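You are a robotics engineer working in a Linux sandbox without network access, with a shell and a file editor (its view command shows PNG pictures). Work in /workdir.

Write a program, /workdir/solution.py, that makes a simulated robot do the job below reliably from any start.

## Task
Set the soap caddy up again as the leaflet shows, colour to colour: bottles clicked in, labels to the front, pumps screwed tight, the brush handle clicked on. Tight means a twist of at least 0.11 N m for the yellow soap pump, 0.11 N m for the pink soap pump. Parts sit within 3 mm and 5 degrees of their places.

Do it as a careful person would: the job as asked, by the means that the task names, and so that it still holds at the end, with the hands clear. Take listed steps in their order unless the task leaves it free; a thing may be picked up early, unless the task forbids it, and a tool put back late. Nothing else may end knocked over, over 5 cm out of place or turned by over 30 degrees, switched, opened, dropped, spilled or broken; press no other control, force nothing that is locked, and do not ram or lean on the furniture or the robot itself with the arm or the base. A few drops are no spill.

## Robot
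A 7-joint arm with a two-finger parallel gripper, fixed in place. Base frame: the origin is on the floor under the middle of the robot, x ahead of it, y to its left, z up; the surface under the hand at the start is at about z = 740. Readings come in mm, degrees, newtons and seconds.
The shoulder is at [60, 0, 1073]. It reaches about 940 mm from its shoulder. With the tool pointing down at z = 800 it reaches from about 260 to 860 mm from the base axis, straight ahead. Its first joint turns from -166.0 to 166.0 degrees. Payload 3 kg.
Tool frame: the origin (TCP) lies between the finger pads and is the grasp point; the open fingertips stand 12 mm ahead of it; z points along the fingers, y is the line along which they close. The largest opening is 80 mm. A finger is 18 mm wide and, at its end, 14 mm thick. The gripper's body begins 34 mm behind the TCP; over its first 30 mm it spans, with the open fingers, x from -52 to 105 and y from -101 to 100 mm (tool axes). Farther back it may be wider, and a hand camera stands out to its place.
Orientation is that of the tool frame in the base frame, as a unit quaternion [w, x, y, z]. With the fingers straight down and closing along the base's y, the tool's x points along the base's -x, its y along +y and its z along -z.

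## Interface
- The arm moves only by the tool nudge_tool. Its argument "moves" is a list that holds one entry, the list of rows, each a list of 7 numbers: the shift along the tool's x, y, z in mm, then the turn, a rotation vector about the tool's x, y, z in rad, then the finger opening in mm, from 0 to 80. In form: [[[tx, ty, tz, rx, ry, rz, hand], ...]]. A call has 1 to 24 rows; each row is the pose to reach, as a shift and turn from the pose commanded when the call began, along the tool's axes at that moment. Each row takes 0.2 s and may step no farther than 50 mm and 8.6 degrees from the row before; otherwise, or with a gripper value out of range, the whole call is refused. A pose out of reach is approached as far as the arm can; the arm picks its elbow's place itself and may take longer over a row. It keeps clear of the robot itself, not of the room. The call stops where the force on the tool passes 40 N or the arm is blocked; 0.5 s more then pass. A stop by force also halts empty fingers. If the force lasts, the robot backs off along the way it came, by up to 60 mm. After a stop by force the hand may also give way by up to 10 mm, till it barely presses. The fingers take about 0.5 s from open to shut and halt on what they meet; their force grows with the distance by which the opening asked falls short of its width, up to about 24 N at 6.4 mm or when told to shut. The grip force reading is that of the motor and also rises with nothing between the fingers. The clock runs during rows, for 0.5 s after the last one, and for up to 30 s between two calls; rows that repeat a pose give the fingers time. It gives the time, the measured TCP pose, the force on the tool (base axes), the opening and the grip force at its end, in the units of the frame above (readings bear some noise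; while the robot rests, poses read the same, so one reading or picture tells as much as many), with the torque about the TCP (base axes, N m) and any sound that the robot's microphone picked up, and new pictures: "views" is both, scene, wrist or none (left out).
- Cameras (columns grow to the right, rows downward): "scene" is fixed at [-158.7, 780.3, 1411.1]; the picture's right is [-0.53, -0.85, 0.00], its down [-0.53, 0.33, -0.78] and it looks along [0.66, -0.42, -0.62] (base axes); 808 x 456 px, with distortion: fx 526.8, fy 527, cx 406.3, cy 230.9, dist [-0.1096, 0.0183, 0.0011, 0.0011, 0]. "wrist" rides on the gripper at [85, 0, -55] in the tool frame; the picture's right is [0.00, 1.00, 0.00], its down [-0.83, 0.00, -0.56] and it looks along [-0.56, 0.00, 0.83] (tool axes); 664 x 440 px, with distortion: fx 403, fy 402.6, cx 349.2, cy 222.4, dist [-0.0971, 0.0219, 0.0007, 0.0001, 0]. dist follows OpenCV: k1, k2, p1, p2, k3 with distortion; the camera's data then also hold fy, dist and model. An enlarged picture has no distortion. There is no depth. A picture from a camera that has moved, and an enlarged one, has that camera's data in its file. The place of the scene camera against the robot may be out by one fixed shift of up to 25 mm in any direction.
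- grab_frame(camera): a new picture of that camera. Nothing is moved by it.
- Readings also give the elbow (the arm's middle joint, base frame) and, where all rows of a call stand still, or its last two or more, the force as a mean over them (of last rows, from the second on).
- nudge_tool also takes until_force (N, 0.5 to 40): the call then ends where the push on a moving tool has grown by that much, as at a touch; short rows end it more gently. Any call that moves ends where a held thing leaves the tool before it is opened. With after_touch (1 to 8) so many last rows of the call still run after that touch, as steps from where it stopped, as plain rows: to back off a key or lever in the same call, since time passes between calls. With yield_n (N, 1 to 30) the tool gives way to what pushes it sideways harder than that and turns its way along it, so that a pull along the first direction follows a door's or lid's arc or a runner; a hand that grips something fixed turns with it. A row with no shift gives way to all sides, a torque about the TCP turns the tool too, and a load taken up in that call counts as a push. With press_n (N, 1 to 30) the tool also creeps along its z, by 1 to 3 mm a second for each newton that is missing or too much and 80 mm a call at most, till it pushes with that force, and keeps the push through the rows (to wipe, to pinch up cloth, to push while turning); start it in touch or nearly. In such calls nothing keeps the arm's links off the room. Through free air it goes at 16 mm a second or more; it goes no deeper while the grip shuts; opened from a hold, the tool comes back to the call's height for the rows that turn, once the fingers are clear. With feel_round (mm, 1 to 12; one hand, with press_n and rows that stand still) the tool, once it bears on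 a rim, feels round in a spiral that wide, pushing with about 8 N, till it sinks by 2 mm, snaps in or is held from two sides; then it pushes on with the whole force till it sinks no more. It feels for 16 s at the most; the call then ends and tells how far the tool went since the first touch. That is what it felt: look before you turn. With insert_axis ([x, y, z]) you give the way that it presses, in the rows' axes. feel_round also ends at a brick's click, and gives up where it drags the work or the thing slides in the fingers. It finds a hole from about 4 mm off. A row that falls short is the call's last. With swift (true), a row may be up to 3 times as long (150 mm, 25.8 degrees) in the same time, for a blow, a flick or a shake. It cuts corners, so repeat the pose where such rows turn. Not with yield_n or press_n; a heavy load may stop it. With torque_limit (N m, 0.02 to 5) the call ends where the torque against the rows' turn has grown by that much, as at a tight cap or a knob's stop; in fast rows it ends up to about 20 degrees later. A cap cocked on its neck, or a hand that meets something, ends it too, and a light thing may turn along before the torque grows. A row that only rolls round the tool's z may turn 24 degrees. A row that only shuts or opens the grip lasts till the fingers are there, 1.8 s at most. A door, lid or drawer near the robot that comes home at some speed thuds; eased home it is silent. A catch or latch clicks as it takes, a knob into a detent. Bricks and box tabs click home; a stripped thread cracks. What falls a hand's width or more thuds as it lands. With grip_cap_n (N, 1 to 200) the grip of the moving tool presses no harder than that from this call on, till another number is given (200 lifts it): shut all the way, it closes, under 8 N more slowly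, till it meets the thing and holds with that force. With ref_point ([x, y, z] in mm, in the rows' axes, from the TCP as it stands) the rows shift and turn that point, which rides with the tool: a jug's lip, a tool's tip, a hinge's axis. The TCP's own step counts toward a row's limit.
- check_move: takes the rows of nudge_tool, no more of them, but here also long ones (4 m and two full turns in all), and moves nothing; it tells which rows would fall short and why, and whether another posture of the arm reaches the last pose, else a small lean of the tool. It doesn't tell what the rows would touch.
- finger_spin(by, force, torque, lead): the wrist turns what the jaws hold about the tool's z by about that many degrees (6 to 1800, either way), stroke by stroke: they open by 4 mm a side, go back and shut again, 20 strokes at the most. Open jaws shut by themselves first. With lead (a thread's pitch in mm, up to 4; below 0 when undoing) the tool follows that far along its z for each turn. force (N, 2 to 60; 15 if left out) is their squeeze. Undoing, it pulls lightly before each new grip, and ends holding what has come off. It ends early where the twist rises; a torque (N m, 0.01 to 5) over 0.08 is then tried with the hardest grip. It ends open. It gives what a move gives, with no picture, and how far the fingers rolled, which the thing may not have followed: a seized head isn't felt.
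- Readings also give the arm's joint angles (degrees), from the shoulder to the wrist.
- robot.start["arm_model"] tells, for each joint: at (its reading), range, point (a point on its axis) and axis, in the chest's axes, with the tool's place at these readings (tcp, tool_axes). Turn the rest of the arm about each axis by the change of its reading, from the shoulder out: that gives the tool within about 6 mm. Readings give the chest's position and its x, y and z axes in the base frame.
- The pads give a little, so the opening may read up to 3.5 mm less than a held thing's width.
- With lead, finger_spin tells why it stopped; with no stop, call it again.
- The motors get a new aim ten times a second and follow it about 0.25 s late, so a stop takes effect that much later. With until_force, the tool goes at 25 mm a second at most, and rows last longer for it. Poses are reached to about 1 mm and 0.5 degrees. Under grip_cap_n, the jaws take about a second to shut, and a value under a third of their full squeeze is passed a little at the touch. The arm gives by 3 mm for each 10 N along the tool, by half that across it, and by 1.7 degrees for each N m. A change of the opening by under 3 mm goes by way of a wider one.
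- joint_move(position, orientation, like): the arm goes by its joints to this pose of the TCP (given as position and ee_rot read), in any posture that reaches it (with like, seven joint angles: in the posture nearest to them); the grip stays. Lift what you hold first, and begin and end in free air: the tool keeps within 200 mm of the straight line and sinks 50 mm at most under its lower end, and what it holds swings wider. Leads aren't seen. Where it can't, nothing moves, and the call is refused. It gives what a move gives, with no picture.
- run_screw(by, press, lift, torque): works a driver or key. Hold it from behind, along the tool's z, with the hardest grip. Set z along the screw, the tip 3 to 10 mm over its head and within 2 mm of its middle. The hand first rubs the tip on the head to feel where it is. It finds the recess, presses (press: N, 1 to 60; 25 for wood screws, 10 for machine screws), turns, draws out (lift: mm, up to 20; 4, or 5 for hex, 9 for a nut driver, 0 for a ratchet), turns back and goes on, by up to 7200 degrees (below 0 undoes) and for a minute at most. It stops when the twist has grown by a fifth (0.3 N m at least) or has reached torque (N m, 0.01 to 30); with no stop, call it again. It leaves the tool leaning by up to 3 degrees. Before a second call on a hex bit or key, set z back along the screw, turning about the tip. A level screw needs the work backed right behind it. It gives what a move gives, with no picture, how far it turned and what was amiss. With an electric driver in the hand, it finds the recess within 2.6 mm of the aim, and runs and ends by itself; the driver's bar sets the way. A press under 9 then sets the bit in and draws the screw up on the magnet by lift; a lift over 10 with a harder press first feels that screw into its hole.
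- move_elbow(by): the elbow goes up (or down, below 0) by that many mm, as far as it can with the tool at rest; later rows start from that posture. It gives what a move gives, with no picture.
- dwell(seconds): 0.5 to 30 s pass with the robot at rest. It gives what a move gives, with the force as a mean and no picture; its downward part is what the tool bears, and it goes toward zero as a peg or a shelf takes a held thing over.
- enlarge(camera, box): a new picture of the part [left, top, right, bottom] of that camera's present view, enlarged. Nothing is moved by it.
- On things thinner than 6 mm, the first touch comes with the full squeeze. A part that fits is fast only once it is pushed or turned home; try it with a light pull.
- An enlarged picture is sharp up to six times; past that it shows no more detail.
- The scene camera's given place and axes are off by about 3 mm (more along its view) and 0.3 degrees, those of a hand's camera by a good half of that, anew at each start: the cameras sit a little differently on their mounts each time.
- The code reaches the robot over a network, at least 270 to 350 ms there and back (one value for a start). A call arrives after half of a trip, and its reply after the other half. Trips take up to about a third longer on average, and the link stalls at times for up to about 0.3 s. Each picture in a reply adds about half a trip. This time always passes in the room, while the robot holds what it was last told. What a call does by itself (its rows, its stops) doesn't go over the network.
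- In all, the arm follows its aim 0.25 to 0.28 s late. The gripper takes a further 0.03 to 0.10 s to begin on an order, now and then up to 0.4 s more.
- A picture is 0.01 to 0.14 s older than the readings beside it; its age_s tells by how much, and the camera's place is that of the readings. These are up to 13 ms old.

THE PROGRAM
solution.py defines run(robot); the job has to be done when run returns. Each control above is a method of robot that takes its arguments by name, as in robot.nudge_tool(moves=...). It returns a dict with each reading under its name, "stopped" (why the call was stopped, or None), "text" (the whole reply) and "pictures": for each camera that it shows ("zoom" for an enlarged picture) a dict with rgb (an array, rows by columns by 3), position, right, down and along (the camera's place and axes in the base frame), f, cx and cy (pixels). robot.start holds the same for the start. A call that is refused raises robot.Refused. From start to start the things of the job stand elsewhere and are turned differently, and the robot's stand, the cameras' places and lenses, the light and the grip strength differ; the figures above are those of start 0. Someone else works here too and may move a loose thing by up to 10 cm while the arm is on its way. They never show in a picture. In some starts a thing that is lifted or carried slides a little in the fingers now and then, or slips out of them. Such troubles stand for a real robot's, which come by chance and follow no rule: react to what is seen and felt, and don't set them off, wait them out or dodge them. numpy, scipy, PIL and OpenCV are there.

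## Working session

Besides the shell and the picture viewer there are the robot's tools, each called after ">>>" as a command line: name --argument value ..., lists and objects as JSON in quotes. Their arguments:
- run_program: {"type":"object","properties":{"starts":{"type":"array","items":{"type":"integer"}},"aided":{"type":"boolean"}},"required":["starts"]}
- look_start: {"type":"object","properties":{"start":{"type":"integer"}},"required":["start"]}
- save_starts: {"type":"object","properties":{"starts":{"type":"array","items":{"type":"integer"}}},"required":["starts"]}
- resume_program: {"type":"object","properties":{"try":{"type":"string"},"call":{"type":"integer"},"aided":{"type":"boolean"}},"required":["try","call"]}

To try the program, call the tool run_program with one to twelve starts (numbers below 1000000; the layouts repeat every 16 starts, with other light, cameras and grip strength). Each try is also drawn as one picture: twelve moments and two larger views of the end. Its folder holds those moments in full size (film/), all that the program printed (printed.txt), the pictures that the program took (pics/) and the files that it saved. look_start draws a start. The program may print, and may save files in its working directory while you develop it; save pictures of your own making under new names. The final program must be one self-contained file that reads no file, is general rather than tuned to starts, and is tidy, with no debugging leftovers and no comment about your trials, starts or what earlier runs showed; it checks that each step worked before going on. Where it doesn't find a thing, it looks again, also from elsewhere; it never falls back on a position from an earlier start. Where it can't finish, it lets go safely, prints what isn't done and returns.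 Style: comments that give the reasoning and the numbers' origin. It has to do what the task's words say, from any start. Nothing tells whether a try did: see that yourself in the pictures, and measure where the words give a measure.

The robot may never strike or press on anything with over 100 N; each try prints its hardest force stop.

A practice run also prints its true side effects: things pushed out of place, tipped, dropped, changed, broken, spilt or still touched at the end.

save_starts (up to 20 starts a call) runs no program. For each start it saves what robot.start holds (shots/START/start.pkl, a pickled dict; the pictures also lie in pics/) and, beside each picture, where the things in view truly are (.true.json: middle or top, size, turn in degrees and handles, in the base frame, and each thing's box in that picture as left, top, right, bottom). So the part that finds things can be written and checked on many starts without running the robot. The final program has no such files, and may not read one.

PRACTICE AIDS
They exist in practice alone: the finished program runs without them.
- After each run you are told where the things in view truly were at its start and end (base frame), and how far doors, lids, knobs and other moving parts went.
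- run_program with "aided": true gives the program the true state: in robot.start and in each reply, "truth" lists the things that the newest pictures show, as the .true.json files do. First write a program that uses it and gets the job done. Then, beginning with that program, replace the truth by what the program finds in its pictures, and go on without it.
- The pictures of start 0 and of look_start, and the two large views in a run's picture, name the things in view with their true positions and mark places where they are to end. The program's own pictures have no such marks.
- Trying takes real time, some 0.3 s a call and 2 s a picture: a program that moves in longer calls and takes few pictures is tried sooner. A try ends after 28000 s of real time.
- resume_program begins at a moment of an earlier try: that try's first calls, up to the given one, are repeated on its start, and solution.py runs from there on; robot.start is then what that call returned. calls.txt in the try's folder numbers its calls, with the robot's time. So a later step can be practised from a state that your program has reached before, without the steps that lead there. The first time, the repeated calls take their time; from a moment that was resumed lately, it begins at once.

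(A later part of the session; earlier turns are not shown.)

```bash
cd /workdir; cat dev/c_arm.py
```

```text
# ---------------------------------------------------------------------------
# The arm and its hand
# ---------------------------------------------------------------------------

DOWN = turn(Y, 180)                            # the tool pointing straight down
OPEN = 80.0


class Trouble(Exception):
    """A step didn't go as expected; the robot frees its hand, looks again and retries."""


def tool_pose(position, yaw, tilt=(0.0, 0.0)):
    """Any pose of the tool, as a turn about the upright and then a tilt from straight down (rad)."""
    return shift(*position) @ turn(Z, yaw) @ twisted([0, 0, 0, *tilt, 0]) @ DOWN


def yaw_and_tilt(T):
    lean = swing(Z, -T[:3, 2])
    yaw = heading((inverse(lean) @ T @ DOWN)[:3, 0])
    return yaw, apply(turn(Z, -yaw), rotvec(lean))[:2]


def between(A, B, parts, rounds=0):
    """Poses on the way from A to B. With equal tilts the tool only turns about the upright, so that
    what it holds stays level; rounds adds whole turns to the shortest one."""
    (yaw, tilt), (end_yaw, end_tilt) = yaw_and_tilt(A), yaw_and_tilt(B)
    by = wrap(end_yaw - yaw) + 360 * rounds
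    return [tool_pose(A[:3, 3] + s * (B - A)[:3, 3], yaw + s * by, tilt + s * (end_tilt - tilt)) for s in parts]


def effort(A, B, mm, degrees, rounds=0):
    """How many steps of so many mm and degrees the way from A to B takes."""
    (yaw, tilt), (end_yaw, end_tilt) = yaw_and_tilt(A), yaw_and_tilt(B)
    turned = np.hypot(wrap(end_yaw - yaw) + 360 * rounds, np.degrees(np.linalg.norm(end_tilt - tilt)))
    return max(gap(A, B)[0] / mm, turned / degrees, 1e-6)


def sampled(A, B, mm=20, degrees=8, rounds=0):
    n = int(np.ceil(effort(A, B, mm, degrees, rounds)))
    return between(A, B, np.arange(1, n + 1) / n, rounds)


@functools.lru_cache(maxsize=None)
def fingers(opening):
    pieces = []
    for side in (-1, 1):
        inner = side * opening / 2
        pad = block((-9, 9), (inner, inner + side * 15), (-6, 12))
        root = block((-10.5, 10.5), (inner + side * 2, inner + side * 27), (-36, -22))
        pieces += [pad, np.vstack([pad[pad[:, 2] < 0], root])]
    return Solid(pieces)


@functools.lru_cache(maxsize=None)
def hand(opening):
    """In the tool frame: the fingers, the body, the box on its one side, the camera and its bracket on
    the other, and the wrist's last link."""
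    body = np.vstack([block((-24, 24), (-102, 102), (-34, -35)), block((-32, 32), (-104, 104), (-55, -102))])
    return Solid([hull.points for hull in fingers(opening).hulls] + [
        body, block((-52, -28), (-18, 18), (-86, -44)), block((70, 112), (-22, 22), (-88, -46)),
        block((28, 95), (-15, 15), (-104, -72)), lathe((48, -100), (62, -130), (62, -215), sides=12)])


class Kinematics:
    """The arm's joints as the robot describes them, for many postures at once."""

    def __init__(self, start):
        model, chest = start['arm_model'], np.eye(4)
        chest[:3, :3], chest[:3, 3] = np.transpose(start['chest axes']), start['chest position']
        self.points, self.axes = apply(chest, model['point']), unit(np.array(model['axis']) @ chest[:3, :3].T)
        self.at, self.limits = np.array(model['at']), np.array(model['range']).T
        self.tool = reading_pose(start)
        self.shoulder = self.points[1]

    def forward(self, q):
        """The tool's poses, and a point on and the direction of each joint's axis."""
        T, points, axes = np.tile(np.eye(4), (len(q), 1, 1)), [], []
        for point, axis, by in zip(self.points, self.axes, np.radians(q - self.at).T[:, :, None, None]):
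            points.append(T[:, :3, :3] @ point + T[:, :3, 3])
            axes.append(T[:, :3, :3] @ axis)
            K = np.zeros((4, 4))
            K[:3, :3] = np.cross(np.eye(3), axis)
            K[:3, 3] = -K[:3, :3] @ point
            T = T + T @ (np.sin(by) * K + (1 - np.cos(by)) * (K @ K))
        return T @ self.tool, np.stack(points, 1), np.stack(axes, 1)

    def solve(self, poses, q=None, rounds=25):
        """Postures for the poses, elbow up unless begun from q, and the degrees that each has to spare
        to a joint's end or to the stretched elbow; negative where the pose isn't reached."""
        poses = np.asarray(poses)
        if q is None:
            q = np.tile([0.0, 20, 0, 100, 0, 60, 0], (len(poses), 1))
            q[:, 0] = heading((poses[:, :3, 3] - 150 * poses[:, :3, 2] - self.shoulder).T)
            middle = self.limits[:, 6].mean()
            R = poses[:, :3, :3] @ DOWN[:3, :3]
            yaw = np.degrees(np.arctan2(R[:, 1, 0] - R[:, 0, 1], R[:, 0, 0] + R[:, 1, 1]))
            q[:, 6] = middle + wrap(q[:, 0] - yaw - middle)
        low, high = self.limits.copy()
        low[3] = 34                                # at 27 degrees the elbow is stretched
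        mobility = np.array([1, 1, 0.3, 1, 1, 1, 1])   # the third joint swings the elbow aside
        for _ in range(rounds):
            T, points, axes = self.forward(q)
            error = np.c_[(poses - T)[:, :3, 3] / 300, rotvec(poses @ inverse(T))]
            if np.abs(error).max() < 1e-3:
                break
            J = np.concatenate([np.cross(axes, T[:, None, :3, 3] - points) / 300, axes], axis=2)
            moved = J * mobility[:, None]
            step = (moved @ np.linalg.solve(J.transpose(0, 2, 1) @ moved + 1e-3 * np.eye(6), error[..., None]))[..., 0]
            step /= np.maximum(1, np.abs(step).max(1, keepdims=True) / 0.4)
            q = np.clip(q + np.degrees(step), low, high)
        spare = np.minimum(q - low, high - q).min(1)
        return q, np.where(np.abs(error).max(1) < 4e-3, spare, -1.0)

    def follow(self, q, poses):
        """The postures along a row of near poses, or None if a joint would come to its end."""
        way = []
        for pose in poses:
            (q,), (spare,) = self.solve([pose], q[None], rounds=8)
            if spare < 1:
                return None
            way.append(q)
        return np.array(way)

    def links(self, q):
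        """Rods with round ends: upper arm, elbow, forearm, its bulge to one side, wrist, and last joint's motor."""
        _, (points,), (axes,) = self.forward(np.array([q]))
        shoulder, upper, elbow, wrist, last = points[[1, 2, 3, 5, 6]]
        last, fore = last + axes[6] * (axes[6] @ (wrist - last)), wrist - 350 * axes[4]
        return [(shoulder, upper, 75), (elbow - 50 * axes[3], elbow + 50 * axes[3], 70), (fore, wrist, 66),
                ((fore + wrist) / 2, wrist + 80 * axes[5], 55), (wrist, last, 62),
                (last - 45 * axes[6], last + 60 * axes[6], 55)]

    def body(self, q):
        """The arm and its pedestal as a solid, generously, for what they hide from the scene camera."""
        column = (self.shoulder * [1, 1, 0], self.shoulder, 110)
        return Solid([rod(a - r * unit(b - a), b + r * unit(b - a), r + 25) for a, b, r in self.links(q) + [column]])


def reading_pose(reading):
    T = shift(*reading['position'])
    T[:3, :3] = Rotation.from_quat(np.roll(reading['ee_rot'], -1)).as_matrix()
    return T


class Arm:
    """Sends the moves and keeps the latest reading."""

    def __init__(self, robot):
        self.robot, self.kinematics = robot, Kinematics(robot.start)
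        self.asked, self.heard, self.pops = OPEN, [], 0
        self.note(robot.start)
        self.aim = self.pose                   # the pose last commanded, from which the rows count

    def note(self, reply):
        self.reading, self.pose, self.joints = reply, reading_pose(reply), np.array(reply['joint angles'])
        self.width = reply['grip_width']
        self.listen(reply)
        return reply['stopped']

    def listen(self, reply):
        for sounds in re.findall(r'heard: ([^\n;]*)', reply.get('text', '')):
            self.heard += re.findall('snap|pop', sounds)
            self.pops += sounds.count('pop')

    def nudge(self, twists, **options):
        """Runs rows given in the tool's frame and tells why they were stopped, if they were."""
        rows = [[*map(float, twist), float(self.asked)] for twist in twists]
        stopped = self.note(self.robot.nudge_tool(moves=[rows], **options))
        # Each move misses its aim afresh by about a millimetre, so one reading only corrects the aim in part.
        aim = self.aim @ twisted(twists[-1])
        lost = stopped or 'press_n' in options or max(gap(aim, self.pose)) > 4
        self.aim = self.pose if lost else aim @ twisted(0.3 * twist_of(inverse(aim) @ self.pose))
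        if stopped and 'left the tool' in stopped:
            raise Trouble('the thing slipped out of the fingers')
        return stopped

    def move(self, goal, step=45.0, rounds=0, eased=True, **options):
        """Goes straight to a pose, at most step mm a row. A row may turn 8.6 degrees and a call has 24
        rows; easing in and out like a cosine makes the fastest row 1.57 times the mean one."""
        rows = effort(self.aim, goal, step, 7.5, rounds) * (1.57 if eased else 1)
        calls = int(np.ceil(rows / 24))
        for end in between(self.aim, goal, np.arange(1, calls + 1) / calls, rounds):
            n = min(24, int(np.ceil(rows / calls)))
            parts = np.arange(1, n + 1) / n
            poses = between(self.aim, end, (1 - np.cos(np.pi * parts)) / 2 if eased else parts)
            stopped = self.nudge(twist_of(inverse(self.aim) @ np.array(poses)), **options)
            if stopped:
                return stopped
        return None

    def reach(self, goal, **options):
        """A move through free air, which has to arrive."""
        stopped = self.move(goal, **options)
        mm, degrees = gap(self.pose, goal)
        if stopped or mm > 12 or degrees > 3:
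            raise Trouble('the arm did not arrive: %s' % (stopped or 'short by %.0f mm, %.0f degrees' % (mm, degrees)))

    def settle(self, goal):
        """Goes there once more if the arm has missed a pose by more than usual."""
        if max(gap(self.pose, goal)) > 1.6:
            self.reach(goal, step=10)

    def grip(self, opening, **options):
        self.asked = opening
        self.nudge(np.zeros((1, 6)), **options)

    def creep(self, goal, step=5.0):
        """A slow move among things, which ends at any touch; tells whether there was one."""
        return bool(self.move(goal, step=step, eased=False, until_force=3.5))

    def press(self, force, rows=16, feel_round=None):
        """Bears straight down. The hand gives way sideways, so that chamfers guide it and the caddy isn't
        shoved, or else feels round for the hole."""
        options = {'feel_round': feel_round} if feel_round else {'yield_n': 1}
        self.nudge(np.zeros((rows, 6)), press_n=force, insert_axis=(-self.pose[2, :3]).tolist(), **options)

    @property
    def snapped(self):
        return self.heard[-1:] == ['snap']

    @property
    def twist(self):
        """The torque against a clockwise turn of the tool while it points down."""
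        return self.reading['wrist_torque'][2]

    def lift_elbow(self):
        """Rolling the wrist to and fro lets the elbow drift aside, where it costs reach and hangs low."""
        if abs(self.joints[2]) > 35:
            self.note(self.robot.move_elbow(by=300))

    def by_joints(self, goal, like):
        orientation = np.roll(Rotation.from_matrix(goal[:3, :3]).as_quat(), 1)
        try:
            self.note(self.robot.joint_move(position=goal[:3, 3].tolist(), orientation=orientation.tolist(),
                                            like=like.tolist()))
        except self.robot.Refused as refusal:
            raise Trouble('the arm cannot go there: %s' % refusal)
        self.aim = self.pose

    def can_follow(self, path):
        """Asks the robot, whose choice of the elbow's place decides, whether it can go along a path."""
        poses = np.array(path)[np.unique(np.linspace(0, len(path) - 1, 24).astype(int))]
        twists = twist_of(inverse(self.pose) @ poses)
        for before, twist in zip(twists, twists[1:]):      # past half a turn the vector has to go on growing
            beyond = twist[3:] - 2 * np.pi * unit(twist[3:])
            if np.linalg.norm(beyond - before[3:]) < np.linalg.norm(twist[3:] - before[3:]):
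                twist[3:] = beyond
        try:
            reply = self.robot.check_move(moves=[[[*map(float, twist), float(self.asked)] for twist in twists]])
        except self.robot.Refused:
            return False
        self.listen(reply)
        return not reply.get('would fall short')
```

```bash
cd /workdir; cat dev/d_vision.py dev/e_thing.py
```

```text
# ---------------------------------------------------------------------------
# Seeing: colours say roughly where a thing is, its edges say exactly
# ---------------------------------------------------------------------------

# Hues as (log red/green, log blue/green), counted from the blue table's, which takes out a camera's cast.
TABLE_HUE = np.array([-0.19, 0.19])
HUES = [(BLUE, 0, 0), (BLUE, -0.05, 0.06), (GREY, 0.13, -0.13), (GREY, 0.2, -0.2), (BRISTLE, 0.22, -0.4),
        (WOOD, 0.37, -0.44), (WOOD, 0.44, -0.62), (YELLOW, 0.29, -0.68), (YELLOW, 0.37, -1.0),
        (PINK, 0.44, -0.08), (PINK, 0.66, 0), (PURPLE, 0.42, 0.42), (DARK, 0.24, 0.19)]

# What a pixel's colour (column) says for a surface of some colour (row) being there. Kindred colours,
# and the colours that steel mirrors, count neither way.
AGREEMENT = np.full((UNKNOWN + 1, UNKNOWN + 1), -0.6, np.float32)
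AGREEMENT[:, BLUE], AGREEMENT[:, UNKNOWN] = -1, 0
for _a, _b in ((WOOD, BRISTLE), (WOOD, YELLOW), (BRISTLE, YELLOW), (BRISTLE, GREY), (PURPLE, DARK)):
    AGREEMENT[_a, _b] = AGREEMENT[_b, _a] = 0
AGREEMENT[range(BLUE), range(BLUE)] = 1

_k = np.arange(110) + 0.5                      # directions spread evenly over the sphere (golden angle)
DIRECTIONS = np.c_[np.sqrt(1 - (1 - _k / 55) ** 2)[:, None] * np.c_[np.cos(2.39996 * _k), np.sin(2.39996 * _k)],
                   1 - _k / 55]
CUBE_TURNS = twisted(np.c_[np.zeros((24, 3)), Rotation.create_group('O').as_rotvec()])

# How far a pose may be off, as shifts (mm) and turns (rad) along and about three axes.
STANDING = np.array([1, 1, 0, 0, 0, 1])
TUMBLED = np.ones(6)


class Camera:
    """Keeps the correction of a camera's given place, and how far off that is said to be."""

    def __init__(self, mm, degrees):
        self.correction, self.doubt = np.eye(4), np.repeat([mm, np.radians(degrees)], 3)


class View:
    """A picture without distortion, its pixels sorted by colour, and the robot's parts that are in it."""

    def __init__(self, picture, camera, robot_parts):
        self.camera, self.robot_parts = camera, robot_parts
        self.given = shift(*picture['position'])
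        self.given[:3, :3] = Rotation.from_matrix(np.c_[picture['right'], picture['down'], picture['along']]).as_matrix()
        self.f = picture['f']
        self.K = np.array([[self.f, 0, picture['cx']], [0, picture.get('fy', self.f), picture['cy']], [0, 0, 1]])
        rgb = cv2.undistort(picture['rgb'].astype(np.float32), self.K, np.array(picture.get('dist', [0.0] * 5)))
        rgb = cv2.GaussianBlur(rgb, (0, 0), 0.7)
        self.size = np.array(rgb.shape[1::-1])
        self.light = np.log(rgb + 20)          # so that an edge counts alike in light and shade
        hue = np.log((rgb[..., ::2] + 4) / (rgb[..., 1:2] + 4))
        table = np.linalg.norm(hue - TABLE_HUE, axis=2) < 0.11
        hue -= np.median(hue[table], axis=0) if table.mean() > 0.03 else TABLE_HUE
        nearest = np.argmin([(hue[..., 0] - r) ** 2 + (hue[..., 1] - b) ** 2 for _, r, b in HUES], axis=0)
        self.colours = np.array([colour for colour, _, _ in HUES], np.uint8)[nearest]
        for solid, pose in robot_parts:
            self.colours[self.cover(solid, pose, 2)] = UNKNOWN

    @property
    def pose(self):
        return self.given @ self.camera.correction

    def project(self, points):
        """Pixel places; points behind the camera land far outside the picture."""
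        p = apply(inverse(self.pose), points) @ self.K.T
        return p[..., :2] / np.maximum(p[..., 2:], 1e-3)

    def rays(self, pixels):
        return (pixels - self.K[:2, 2]) / np.diag(self.K)[:2] @ self.pose[:3, :2].T + self.pose[:3, 2]

    def at_height(self, pixels, z):
        rays, eye = self.rays(pixels), self.pose[:3, 3]
        return eye + rays * ((z - eye[2]) / np.minimum(rays[..., 2], -0.02))[..., None]

    def cover(self, solid, pose, grow):
        """The pixels that a solid covers, and so many more all round."""
        mask = np.zeros(self.size[::-1], np.uint8)
        for hull in solid.hulls:
            corners = apply(pose, hull.points[hull.vertices])
            corners = corners[apply(inverse(self.pose), corners)[:, 2] > 10]
            if len(corners) > 2:
                cv2.fillConvexPoly(mask, cv2.convexHull(self.project(corners).round().astype(np.int32)), 1)
        return cv2.dilate(mask, np.ones((2 * grow + 1,) * 2, np.uint8)) > 0

    def shows(self, points, others):
        """Which points are in the picture and not behind the robot or one of the other things."""
        pixels = self.project(points)
        shown = ((pixels > 3) & (pixels < self.size - 4)).all(1)
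        for solid, pose in self.robot_parts + [(other.shape, other.pose) for other in others]:
            back = inverse(pose)
            shown[shown] = ~solid.hides(apply(back, points[shown]), apply(back, self.pose[:3, 3]), grow=0.4)
        return shown

    def read(self, image, points):
        u, v = self.project(points).round().clip(0, self.size - 1).astype(int).T
        return image[v, u]

    def colours_at(self, points, others):
        return np.where(self.shows(points, others), self.read(self.colours, points), UNKNOWN)

    def broad_grey(self, points, mm):
        """Which points lie on a patch of grey that is over so many mm wide, at their distance."""
        size = int(mm * self.f / np.linalg.norm(points[0] - self.pose[:3, 3])) + 2
        disc = cv2.getStructuringElement(cv2.MORPH_ELLIPSE, (size, size))
        return self.read(cv2.morphologyEx((self.colours == GREY).astype(np.uint8), cv2.MORPH_OPEN, disc), points) > 0

    def unexplained(self, others, table):
        """The colours, with UNKNOWN wherever the other things account for them or the room begins."""
        colours = self.colours.copy()
        for other in others:
            alike = np.isin(colours, other.shape.colours) | (other.printed & (colours != BLUE))
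            colours[alike & self.cover(other.shape, other.pose, 2)] = UNKNOWN
        if table is not None:
            grid = np.dstack(np.meshgrid(*(np.arange(2, n, 4) for n in self.size)))
            outside = (~table.holds(self.at_height(grid, TABLE))).astype(np.uint8)
            colours[cv2.resize(outside, tuple(self.size), interpolation=cv2.INTER_NEAREST) > 0] = UNKNOWN
        colours[[0, -1]] = colours[:, [0, -1]] = UNKNOWN
        return colours


class TableTop:
    """The part of the table that some views show, on a grid of 5 mm."""
    CELL, HALF = 5, 300

    def __init__(self, views):
        x = (np.arange(2 * self.HALF) - self.HALF) * self.CELL
        self.points = np.dstack([*np.meshgrid(x, x, indexing='ij'), np.full((len(x),) * 2, TABLE)])
        blue = np.zeros(self.points.shape[:2], np.uint8)
        for view in views:
            u, v = view.project(self.points).clip(-9, 9999).astype(np.float32).transpose(2, 0, 1)
            blue |= cv2.remap((view.colours == BLUE).astype(np.uint8), u, v, cv2.INTER_NEAREST)
        blue = cv2.morphologyEx(blue, cv2.MORPH_OPEN, np.ones((5, 5), np.uint8))
        outlines = cv2.findContours(blue, cv2.RETR_EXTERNAL, cv2.CHAIN_APPROX_SIMPLE)[0]
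        if not outlines:
            raise Trouble('the table is not in view')
        self.seen = blue > 0
        self.inside = cv2.fillConvexPoly(np.zeros_like(blue), cv2.convexHull(max(outlines, key=cv2.contourArea)), 1)
        self.to_edge = cv2.distanceTransform(self.inside, cv2.DIST_L2, 3) * self.CELL

    def holds(self, points, margin=0):
        i = (points[..., :2] / self.CELL + self.HALF + 0.5).clip(0, 2 * self.HALF - 1).astype(int)
        return self.to_edge[i[..., 0], i[..., 1]] > margin


class Marks:
    """Points on a shape, and a halo of points 5 mm round it, each weighted by how much it shows from each
    direction. A pose scores near 1 where the points have the shape's colours and the halo has not."""

    def __init__(self, shape, count=260):
        pick = np.linspace(0, len(shape.skin) - 1, count).astype(int)
        skin, normals, colours = shape.skin[pick], shape.skin_normal[pick], shape.skin_colour[pick]
        halo, weights = skin + (5 + shape.radius / 25) * normals, []
        for d in DIRECTIONS:
            eye = shape.middle + 20 * shape.radius * d
            facing = np.maximum(normals @ d, 0) * ~shape.hides(skin + 0.5 * normals, eye)
            beside = ~shape.hides(halo + 3 * shape.radius * unit(halo - eye), eye, grow=2)
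            weights.append(np.r_[facing, beside * 0.6 * facing.sum() / max(1, beside.sum())])
        self.weights = (np.array(weights) / np.array(weights)[:, :count].sum(1).mean()).astype(np.float32)
        self.points = np.c_[np.vstack([skin, halo]), np.ones(2 * count)].T.astype(np.float32)
        self.says = np.vstack([AGREEMENT[colours], -np.maximum(AGREEMENT[colours], 0)]).ravel()
        self.rows = np.arange(2 * count) * AGREEMENT.shape[1]

    def score(self, poses, view, colours):
        seen = inverse(view.pose) @ poses
        p = (view.K @ seen[:, :3]).astype(np.float32) @ self.points
        depth = np.maximum(p[:, 2], 1e-3)
        u, v = ((p[:, i] / depth + 0.5).clip(0, view.size[i] - 1).astype(np.int32) for i in (0, 1))
        to_eye = -np.einsum('nji,nj->ni', seen[:, :3, :3], seen[:, :3, 3])
        weights = self.weights[(to_eye @ DIRECTIONS.T).argmax(1)]
        return (weights * self.says[self.rows + colours[v, u]]).sum(1)


class Evidence:
    """What some views say of one thing, given where the others are."""

    def __init__(self, thing, views, others, table):
        self.thing, self.views, self.table = thing, views, table
        self.colours = [view.unexplained(others, table) for view in views]
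        self.random = np.random.default_rng(len(others))

    def score(self, poses):
        return sum(self.thing.marks.score(np.asarray(poses), *pair) for pair in zip(self.views, self.colours))

    def guesses(self, count, height=None):
        """Poses that each put a point of the thing's main colour on a pixel of that colour: upright with
        the origin at a given height, or else turned any way, on the table or on something low."""
        shape, random, found = self.thing.shape, self.random, [np.zeros((0, 4, 4))]
        main = shape.skin[shape.skin_colour == self.thing.colour]
        for view, colours in zip(self.views, self.colours):
            pixels = np.argwhere(colours == self.thing.colour)[:, ::-1]
            if len(pixels) < 8:
                continue
            n = count // len(self.views)
            poses = twisted(np.c_[np.zeros((n, 5)), random.uniform(0, 2 * np.pi, n)])
            if height is None:
                poses[::2] = poses[::2] @ CUBE_TURNS[random.integers(24, size=len(poses[::2]))]
                poses[1::2, :3, :3] = Rotation.random(n // 2, random_state=random).as_matrix()
                poses[:, 2, 3] = TABLE - self.lowest(poses) + random.choice([0, 0, 15, 40], n)
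            else:
                poses[:, 2, 3] = height
            points = np.einsum('nij,nj->ni', poses[:, :3, :3], random.choice(main, n)) + poses[:, :3, 3]
            poses[:, :3, 3] += view.at_height(random.choice(pixels, n), points[:, 2]) - points
            found.append(poses)
        poses = np.vstack(found)
        return poses if self.table is None else poses[self.table.holds(poses[:, :3, 3])]

    def lowest(self, poses):
        return (poses[:, 2, :3] @ self.thing.shape.corners[::3].T).min(1) + poses[:, 2, 3]

    def climb(self, poses, freedom, mm=12.0, keep=40, axes=np.eye(3)):
        """Improves the best poses by ever smaller random steps along and about the free axes."""
        shape, scores = self.thing.shape, self.score(poses)
        best = np.argsort(-scores)[:keep]
        poses, scores = poses[best], scores[best]
        for step in np.geomspace(mm, 0.6, 14):
            twists = self.random.normal(size=(len(poses), 14, 6)) * freedom * self.random.integers(2, size=(14, 6))
            twists *= np.repeat([step, step / self.thing.lever], 3)
            steps = twisted((twists.reshape(-1, 3) @ axes.T).reshape(twists.shape))
            middles = (poses[:, :3, :3] @ shape.middle + poses[:, :3, 3])[:, None, :, None]
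            steps[..., :3, 3:] += middles - steps[..., :3, :3] @ middles
            tried = (steps @ poses[:, None]).reshape(-1, 4, 4)
            if freedom[2]:
                tried[:, 2, 3] += np.maximum(0, TABLE - self.lowest(tried))
            tried = np.concatenate([poses[:, None], tried.reshape(len(poses), -1, 4, 4)], axis=1)
            got = self.score(tried.reshape(-1, 4, 4)).reshape(len(poses), -1)
            poses, scores = tried[np.arange(len(poses)), got.argmax(1)], got.max(1)
            best = np.argsort(-scores)[:max(6, int(0.85 * len(poses)))]
            poses, scores = poses[best], scores[best]
        return poses[0], scores[0]


class Edges:
    """The edges that a thing should show in a view, and how far off the picture's nearest edges are."""
    STEPS = np.linspace(-2, 2, 25)

    def __init__(self, thing, view, others, reach):
        shape, eye = thing.shape, view.pose[:3, 3]
        seen, rim = shape.outline(apply(inverse(thing.pose), eye))
        points = apply(thing.pose, shape.edge[seen])
        across = np.cross(unit(points - eye), shape.edge_along[seen] @ thing.pose[:3, :3].T)
        length = shape.edge_length[seen] * np.linalg.norm(across, axis=1)
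        keep = length > 0.3
        keep[keep] = view.shows((points + 1.5 * unit(eye - points))[keep], others)
        self.points, self.across, self.length, self.rim = points[keep], unit(across[keep]), length[keep], rim[keep]
        self.pixel = np.linalg.norm(self.points - eye, axis=1) / view.f
        self.reach = np.maximum(reach, 0.8 * self.pixel)
        self.off = self.strength = np.zeros(len(self.points))
        if not keep.any():
            return
        offsets = self.reach[:, None] * self.STEPS
        pixels = view.project(self.points[:, None] + offsets[..., None] * self.across[:, None]).astype(np.float32)
        profile = cv2.remap(view.light, pixels, None, cv2.INTER_CUBIC, borderMode=cv2.BORDER_REPLICATE)
        spacing = offsets[:, 1] - offsets[:, 0]
        change = np.gradient(profile, axis=1) * (self.pixel / spacing)[:, None, None]
        # Gleams and shadows only change the brightness, so a change of hue is the better sign of an outline.
        slope = np.linalg.norm(change - 0.8 * change.mean(2, keepdims=True), axis=2)
        before, here, after = slope[:, :-2], slope[:, 1:-1], slope[:, 2:]
        merit = ((here >= before) & (here > after)) * np.sqrt(here) * np.exp(-self.STEPS[1:-1] ** 2 / 2)
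        at = np.arange(len(merit)), merit.argmax(1)
        vertex = (after - before)[at] / np.maximum(2 * (2 * here - before - after)[at], 1e-9)
        self.off = offsets[:, 1:-1][at] + vertex.clip(-0.5, 0.5) * spacing
        # Grain and the table's mottling make steps of up to 3 % a pixel.
        self.strength = (merit[at] > 0) * ((np.linalg.norm(change[:, 1:-1][at], axis=1) - 0.03) / 0.12).clip(0, 1)

    def motion(self, frame):
        """How the edges move across themselves for a shift and turn in some frame."""
        return np.c_[self.across @ frame[:3, :3], np.cross(self.points - frame[:3, 3], self.across) @ frame[:3, :3]]


def fit(doubts, views, others, cameras=(), reaches=(2.5, 1.8, 1.2, 0.8, 0.5, 0.4), frame=None):
    """Moves things, and corrects cameras, till the edges match. doubts gives each thing's leeway as shifts
    and turns, along the base's axes at its middle or else in the frame given."""
    things = list(doubts)
    leeway = np.maximum(np.concatenate([doubts[t] for t in things] + [c.doubt for c in cameras]), 1e-6)
    moved = np.concatenate([np.zeros(6 * len(things))] + [twist_of(c.correction) for c in cameras])
    for reach in reaches:
        frames = [shift(*t.middle) if frame is None else frame for t in things]
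        rows, found = [], []
        for (i, thing), view in itertools.product(enumerate(things), views):
            edges = Edges(thing, view, [t for t in [*things, *others] if t is not thing], reach)
            row = np.zeros((len(edges.off), len(leeway)))
            row[:, 6 * i:6 * i + 6] = edges.motion(frames[i])
            if view.camera in cameras:
                k = 6 * (len(things) + cameras.index(view.camera))
                row[:, k:k + 6] = -edges.motion(view.pose)
            # An edge is good to 0.4 pixels and a model to 0.2 mm; errors repeat along 10 mm of an edge.
            weight = edges.strength * edges.length / 10 / ((0.4 * edges.pixel) ** 2 + 0.2 ** 2)
            rows.append(row * leeway)
            found.append(np.c_[edges.off, weight, edges.reach])
        J, (off, weight, scale) = np.vstack(rows), np.vstack(found).T
        x = np.zeros(len(leeway))
        for tolerance in (2, 1, 0.7, 0.5, 0.5):
            W = weight / (1 + ((off - J @ x) / (tolerance * scale)) ** 2) ** 2
            x = np.linalg.solve(J.T @ (J * W[:, None]) + np.eye(len(x)), J.T @ (W * off) - moved / leeway)
        moved += x * leeway
        steps = twisted((x * leeway).reshape(-1, 6))
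        for thing, F, step in zip(things, frames, steps):
            thing.pose = F @ step @ inverse(F) @ thing.pose
        for camera, step in zip(cameras, steps[len(things):]):
            camera.correction = camera.correction @ step


def support(thing, views, others):
    """How well views bear out a thing's pose: the share of its skin that has the right colour, the share of
    its outline that has an edge, and how much of it they show (1 for one full view)."""
    shape, shown, agreed, lengths = thing.shape, 0.0, np.zeros(4), np.zeros(2)
    pick = slice(None, None, max(1, len(shape.skin) // 400))
    skin, normals, colours = shape.skin[pick], shape.skin_normal[pick], shape.skin_colour[pick]
    for view in views:
        eye, off_skin = apply(inverse(thing.pose), view.pose[:3, 3]), skin + 0.8 * normals
        area = np.maximum((normals * unit(eye - skin)).sum(1), 0) * ~shape.hides(off_skin, eye)
        found = view.colours_at(apply(thing.pose, off_skin), others)
        seen = (area > 0) & (found != UNKNOWN)
        says, main = AGREEMENT[colours[seen], found[seen]], colours[seen] == thing.colour
        shown += area[seen].sum() / max(area.sum(), 1e-6)
        agreed += area[seen] @ np.c_[says >= 0, np.ones(len(says)), main & (says > 0), main]
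        edges = Edges(thing, view, others, 0.8)
        matched = (edges.strength > 0.1) & (np.abs(edges.off) < np.maximum(0.8, edges.pixel))
        lengths += (edges.length * edges.rim) @ np.c_[matched, np.ones(len(matched))]
    # Kindred colours pass, as long as half of the main colour shows as itself.
    colour = agreed[0] / max(agreed[1], 1e-6) * min(1.0, 2 * (agreed[2] + 0.5) / (agreed[3] + 1))
    return colour, lengths[0] / max(lengths[1], 1e-6), shown


def vacated(thing, view, others):
    """Whether the bare table shows where a thing should be."""
    found = view.colours_at(apply(thing.pose, thing.shape.skin[::5]), others)
    return (found == BLUE).sum() > max(0.6 * (found != UNKNOWN).sum(), 0.3 * len(found))


def which_way(thing, views, others):
    """Of the poses that give the same outline, the one that has the telling part (label, spout, dark side or
    colour marks) in the right place, and its lead over the next. A full view of that part counts 1, and one
    of a place where it is not -1; so a label is also found on the one side that no view shows."""
    shape, poses = thing.shape, thing.pose @ thing.lookalikes
    if len(poses) == 1:
        return thing.pose, np.inf
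    telling = (shape.skin_colour != thing.colour) & (np.hypot(*shape.skin.T[:2]) > 13)
    normals, colours = shape.skin_normal[telling], shape.skin_colour[telling]
    points, scores = shape.skin[telling] + 0.5 * normals, np.zeros(len(poses))
    for view in views:
        places = np.vstack([apply(pose, points) for pose in poses])
        found = view.colours_at(places, others)
        if thing.spouted:                      # before something grey, a steel spout neither shows nor fails to
            found[view.broad_grey(places, 10)] = UNKNOWN
        found = found.reshape(len(poses), -1)
        for k, pose in enumerate(poses):
            eye = apply(inverse(pose), view.pose[:3, 3])
            area = np.maximum((normals * unit(eye - points)).sum(1), 0) * ~shape.hides(points, eye)
            scores[k] += area @ np.select([found[k] == colours, found[k] == UNKNOWN], [1, 0], -1)
    scores /= np.maximum(normals @ DIRECTIONS.T, 0).sum(0).max()
    best = poses[scores.argmax()]
    return best, scores.max() - max(s for s, pose in zip(scores, poses) if gap(best, pose)[1] > 50)


# ---------------------------------------------------------------------------
# What is known of each thing, and the ways to hold it
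# ---------------------------------------------------------------------------

# pose: the tool in the thing's frame; width: what the fingers should find; cost: 0 for the best way
Grasp = collections.namedtuple('Grasp', 'pose width cost')
ROUND = range(0, 360, 15)
LEANS = (0, 10, -10, 20, -20, 32, -32, 45, -45, 58, -58)


def turns(count):
    return np.array([turn(Z, k * 360 / count) for k in range(count)])


def grasps(point, width, yaws, cost=0.0, leans=LEANS, backs=(0, 6)):
    """The hand leans only about the line along which it closes, so that the pads lie flat. It may stay a
    few mm back, to keep the fingertips off what lies below."""
    return [Grasp(shift(*point) @ turn(Z, yaw) @ turn(Y, lean) @ DOWN @ shift(z=-back), width,
                  cost + abs(lean) / 15 + (back / 4 if min(backs) == 0 else 0))
            for yaw in yaws for lean in leans for back in backs]


class Thing:
    """colour is the one to search for; lookalikes are the turns that leave the outline much the same;
    same are those that change nothing; height is the level at which the origin stands at the start;
    depth is how much higher than in its place it stands if it meets the place's rim."""

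    def __init__(self, name, pieces, colour, holds=(), lookalikes=1, same=1, height=TABLE, depth=12.0, spacing=3.0,
                 printed=False):
        self.name, self.shape, self.colour, self.printed = name, Shape(pieces, spacing), colour, printed
        self.marks, self.holds, self.height, self.depth = Marks(self.shape), holds, height, depth
        self.lookalikes, self.same = turns(lookalikes), turns(same)
        self.spouted = lookalikes > 4
        self.lever = 0.7 * self.shape.radius
        self.pose = None                       # None while it isn't known
        self.likely = []                       # poses to try first when looking for it
        self.views = []                        # those taken since it last moved
        self.way_known = False                 # whether its lookalikes are told apart
        self.lifted = False                    # whether the hand has had it, so that it may be anywhere
        self.seated = False                    # set in by the hand, which felt it go home
        self.fast = False                      # clicked in, or screwed tight
        self.spoilt = []                       # grasps with which something has gone wrong

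    @property
    def middle(self):
        return apply(self.pose, self.shape.middle)

    @property
    def upright(self):
        return angle(self.pose[:3, 2], Z) < 8

    def covers(self, point):
        """Whether a point is over its foot."""
        return (np.abs(apply(inverse(self.pose), point)[:2]) < self.shape.corners.max(0)[:2]).all()

    def off(self, goal):
        """How far it is from a pose: its middle in mm, and in degrees."""
        turned = angle(self.pose[:3, 2], goal[:3, 2]) if len(self.same) > 4 else \
            min(gap(self.pose @ S, goal)[1] for S in self.same)
        return np.linalg.norm(self.middle - apply(goal, self.shape.middle)), turned

    def forget(self):
        if self.pose is not None:
            self.likely = [self.pose] + self.likely[:2]
        self.pose, self.views, self.way_known = None, [], False


class Things:
    def __init__(self):
        across, along = (0, 180), (90, 270)
        self.leaflet = Thing('leaflet', leaflet_pieces(), GREY, spacing=8, printed=True)
        self.caddy = Thing('caddy', caddy_pieces(), GREY, lookalikes=2)
        self.stand = Thing('drying stand', stand_pieces(), WOOD, same=2)
        # The rack is held across its two top bars, or at need by the legs of one hoop.
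        self.rack = Thing('rack', rack_pieces(), GREY, same=2, depth=8, spacing=2, holds=(
            grasps((0, 0, 41), 44, across) + grasps((-14, 0, 41), 44, across, 1) + grasps((14, 0, 41), 44, across, 1)
            + grasps((0, -17, 26), 64, along, 5) + grasps((0, 17, 26), 64, along, 5)))
        # Fingertips 43 mm over the sponge's foot stay above the rack's bars.
        self.sponge = Thing('sponge', sponge_pieces(), PURPLE, lookalikes=2, holds=(
            grasps((0, 0, 55), 27, across, backs=(0, 2)) + grasps((0, 0, 44), 27, across, 2)
            + grasps((0, 0, 42), 74, along, 3) + grasps((-22, 0, 44), 27, across, 4)
            + grasps((22, 0, 44), 27, across, 4)))
        # The cup's rim comes 20 mm up the brush head, and the pads take the wood above it.
        self.head = Thing('brush head', head_pieces(), WOOD, same=24, holds=(
            grasps((0, 0, 33), 42, ROUND, backs=(0, 3)) + grasps((0, 0, 25), 42, ROUND, 2)))
        self.handle = Thing('brush handle', handle_pieces(), WOOD, same=24, height=TABLE + 8, holds=(
            grasps((0, 0, 97), 25, ROUND, backs=(0,)) + grasps((0, 0, 85), 25, ROUND, 2, backs=(0, 6))))
        self.bottles, self.pumps = {}, {}
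        for colour, word in ((YELLOW, 'yellow'), (PINK, 'pink')):
            self.bottles[colour] = Thing(word + ' bottle', bottle_pieces(colour), colour, lookalikes=4, holds=(
                grasps((0, 0, 83), 54, across + along) + grasps((0, 0, 72), 54, across + along, 1, backs=(0, 8, 14))))
            # At 17 mm up the collar the pump's head stays 3 mm clear of the hand's body.
            self.pumps[colour] = Thing(word + ' pump', pump_pieces(colour), colour, lookalikes=36, spacing=2,
                                       height=TABLE + SHELF, depth=5, holds=(
                grasps((0, 0, 17), 34, ROUND, backs=(0,)) + grasps((0, 0, 11), 34, ROUND, 1, backs=(0, 5))))
        # Large and plainly coloured things come first: what they account for can't mislead the later ones.
        self.all = [self.leaflet, self.caddy, *self.bottles.values(), self.sponge, self.stand, *self.pumps.values(),
                    self.handle, self.head, self.rack]

    def others(self, *but):
        return [thing for thing in self.all if thing.pose is not None and thing not in but]
```

```bash
cd /workdir; cat dev/f_plan.py
```

```text
# ---------------------------------------------------------------------------
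# Planning: ways to hold and to go that are in reach and keep clear
# ---------------------------------------------------------------------------

FAR = 25.0                                     # clearances are told up to this
ABOVE_ALL = TABLE + 190                        # the tallest thing, a loose pump on its bottle, ends 168 mm up
CAMERA_ELEVATION = 55.8                        # of the hand's camera while the tool points down
HAND_CAMERA = shift(85, 0, -55) @ turn(Y, CAMERA_ELEVATION - 90) @ turn(Z, 90)

Plan = collections.namedtuple('Plan', 'grasp goal cost')


def spread(width):
    """The opening with which to come and go: 6 mm to spare on each side."""
    return min(OPEN, width + 12.0)


def lowest(solid, pose):
    return (solid.corners @ pose[2, :3]).min() + pose[2, 3]


def raised(pose, by):
    return shift(z=by) @ pose


def above_all(pose):
    """The pose, raised till the whole hand is above everything."""
    return raised(pose, max(0, ABOVE_ALL - lowest(hand(OPEN), pose)))


def eye_pose(target, azimuth, elevation, distance):
    """The tool's pose from which its camera looks at a point."""
    pose = tool_pose((0, 0, 0), azimuth, (0, np.radians(elevation - CAMERA_ELEVATION)))
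    camera = pose @ HAND_CAMERA
    return shift(*(target - distance * camera[:3, 2] - camera[:3, 3])) @ pose


def way_out(thing, grasp):
    """How far the open hand goes back along its fingers till they are clear of the thing."""
    points = apply(inverse(grasp.pose), thing.shape.cloud)
    return max(30.0, 12 + 10 - points[np.abs(points[:, 0]) < 20, 2].min())


class Room:
    """The obstacles: the table, some things, and the scene camera, which stands near the arm."""

    def __init__(self, things, kinematics, camera):
        self.kinematics, self.camera = kinematics, camera
        self.clouds = [(thing.middle, thing.shape.radius, apply(thing.pose, thing.shape.cloud).astype(np.float32))
                       for thing in things]
        self.high = np.vstack([camera] + [cloud[cloud[:, 2] > TABLE + 60][::6] for _, _, cloud in self.clouds])

    def clearance(self, solid, poses):
        """The least distance of a solid from the obstacles over some poses."""
        least, low, high = FAR, solid.corners.min(0), solid.corners.max(0)
        for pose in poses:
            least = min(least, lowest(solid, pose) - TABLE)
            back, centre = inverse(pose).astype(np.float32), apply(pose, solid.middle)
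            for middle, radius, cloud in self.clouds:
                if least > 0 and np.linalg.norm(middle - centre) < radius + solid.radius + least:
                    points = cloud @ back[:3, :3].T + back[:3, 3]
                    points = points[((points > low - least) & (points < high + least)).all(1)]
                    least = min(least, solid.distance(points).min(initial=FAR))
            if least <= 0:
                break
        return least

    def arm_clear(self, postures):
        for q in postures:
            for a, b, radius in self.kinematics.links(q):
                along = ((self.high - a) @ (b - a) / ((b - a) @ (b - a))).clip(0, 1)
                distance = np.linalg.norm(self.high - a - along[:, None] * (b - a), axis=1) - radius
                if distance.min() < 10 or distance[0] < 70 or min(a[2], b[2]) < TABLE + radius + 10:
                    return False
        return True

    def headroom(self, thing, pose, margin=9.0):
        """How far above a pose the thing is clear of all that stands round it."""
        for by in np.arange(160.0, 0, -4):
            if self.clearance(thing.shape, [raised(pose, by)]) < margin:
                return by + 4
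        return 12.0

    def visit(self, tool, grasp, back, least):
        """The cost of the hand's coming to a pose and leaving it, with and without the thing."""
        open_hand, out = hand(spread(grasp.width)), tool @ shift(z=-back)
        clear = self.clearance(open_hand, [tool, tool @ shift(z=-back / 2), out, raised(out, 25), raised(out, 60)])
        if clear >= least:
            clear = min(clear, self.clearance(hand(grasp.width), [raised(tool, by) for by in (15, 40, 75)]))
        return np.inf if clear < least else 4 * max(0, 1 - clear / 12) ** 2

    def reach(self, tools, rise=110):
        """The cost of each pose to the arm, which also has to be able to rise from it."""
        tools = np.asarray(tools)
        q, spare = self.kinematics.solve(tools)
        spare = np.minimum(spare, self.kinematics.solve(shift(z=rise) @ tools, q, rounds=12)[1])
        lean = np.degrees(np.arccos(-tools[:, 2, 2].clip(-1, 1)))
        return np.where((spare > 5) & (lean < 66), np.maximum(0, 20 - spare) / 6 + (lean / 45) ** 2, np.inf), q

    def plans(self, thing, goals=None, holds=None):
        """Ways to take a thing and, if goals are given, to set it down at one of them; the best first."""
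        holds = [g for g in holds or thing.holds if (thing.pose @ g.pose)[2, 2] < -0.4]
        if not holds:
            return
        reach, postures = self.reach([thing.pose @ g.pose for g in holds])
        # Costs are only worked out for what is first in the queue, and put it back by as much.
        queue = [(g.cost + r + 1.5 * sum(max(gap(g.pose, other.pose)) < 16 for other in thing.spoilt), k, None, False)
                 for k, (g, r) in enumerate(zip(holds, reach)) if r < np.inf]
        heapq.heapify(queue)
        count, visits = itertools.count(), {}
        while queue:
            cost, k, place, checked = heapq.heappop(queue)
            grasp = holds[k]
            if checked:
                yield Plan(grasp, place and goals[place[1]], cost)
            elif place is None:
                own = thing.shape.cloud
                if hand(grasp.width + 4).distance(apply(inverse(grasp.pose), own)).min() < 1:
                    continue
                cost += self.visit(thing.pose @ grasp.pose, grasp, way_out(thing, grasp), 2.0)
                if cost == np.inf or not self.arm_clear([postures[k]]):
                    continue
                if goals is None:
                    heapq.heappush(queue, (cost, k, (), True))
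                    continue
                for j, (r, q) in enumerate(zip(*self.reach(np.asarray(goals) @ grasp.pose))):
                    if r < np.inf:
                        rolled = abs(q[6] - postures[k][6]) / 400
                        heapq.heappush(queue, (cost + r + rolled, k, (next(count), j, q), False))
            else:
                tool = goals[place[1]] @ grasp.pose
                key = (*tool[:3].round(1).ravel(), grasp.width)
                if key not in visits:
                    visits[key] = self.visit(tool, grasp, way_out(thing, grasp), 0.5) \
                        if self.arm_clear([place[2]]) else np.inf
                if visits[key] < np.inf:
                    heapq.heappush(queue, (cost + visits[key], k, place, True))

    def routes(self, start, q, goal, solids, floor):
        """Ways up, across and down, each leg as (pose, whole turns added); the lowest and shortest first.
        solids ride with the tool, and cross with their lowest points above the floor."""
        level = max(pose[2, 3] + max(0, *(floor - lowest(solid, pose @ at) for solid, at in solids))
                    for pose in (start, goal))
        inward = unit((self.kinematics.shoulder - (start + goal)[:3, 3] / 2) * [1, 1, 0])
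        way = np.sign(wrap(yaw_and_tilt(goal)[0] - yaw_and_tilt(start)[0])) or 1
        for rise, aside, rounds in itertools.product((0, 25, 50, 85, 130, 200), (0, 90, -90), (0, -way)):
            up, over = (raised(pose, level + rise - pose[2, 3]) for pose in (start, goal))
            legs = [(up, 0), (over, rounds), (goal, 0)]
            if aside:                          # all the turning is done at a place nearer in or farther out
                via = (up + over)[:3, 3] / 2 + aside * inward
                legs[1:2] = [(shift(*(via - up[:3, 3])) @ up, 0), (shift(*(via - over[:3, 3])) @ over, rounds), (over, 0)]
            paths = [sampled(a, b, rounds=n) for a, (b, n) in zip([start] + [pose for pose, _ in legs], legs)]
            crossing = sum(paths[1:-1], [])
            if all(self.clearance(solid, [pose @ at for pose in crossing]) >= 10 for solid, at in solids) \
                    and all(self.clearance(solid, [pose @ at for pose in paths[-1]]) >= 1 for solid, at in solids):
                postures = self.kinematics.follow(q, sum(paths, []))
                if postures is not None and self.arm_clear(postures[::2]):
                    yield legs, sum(paths, [])
```

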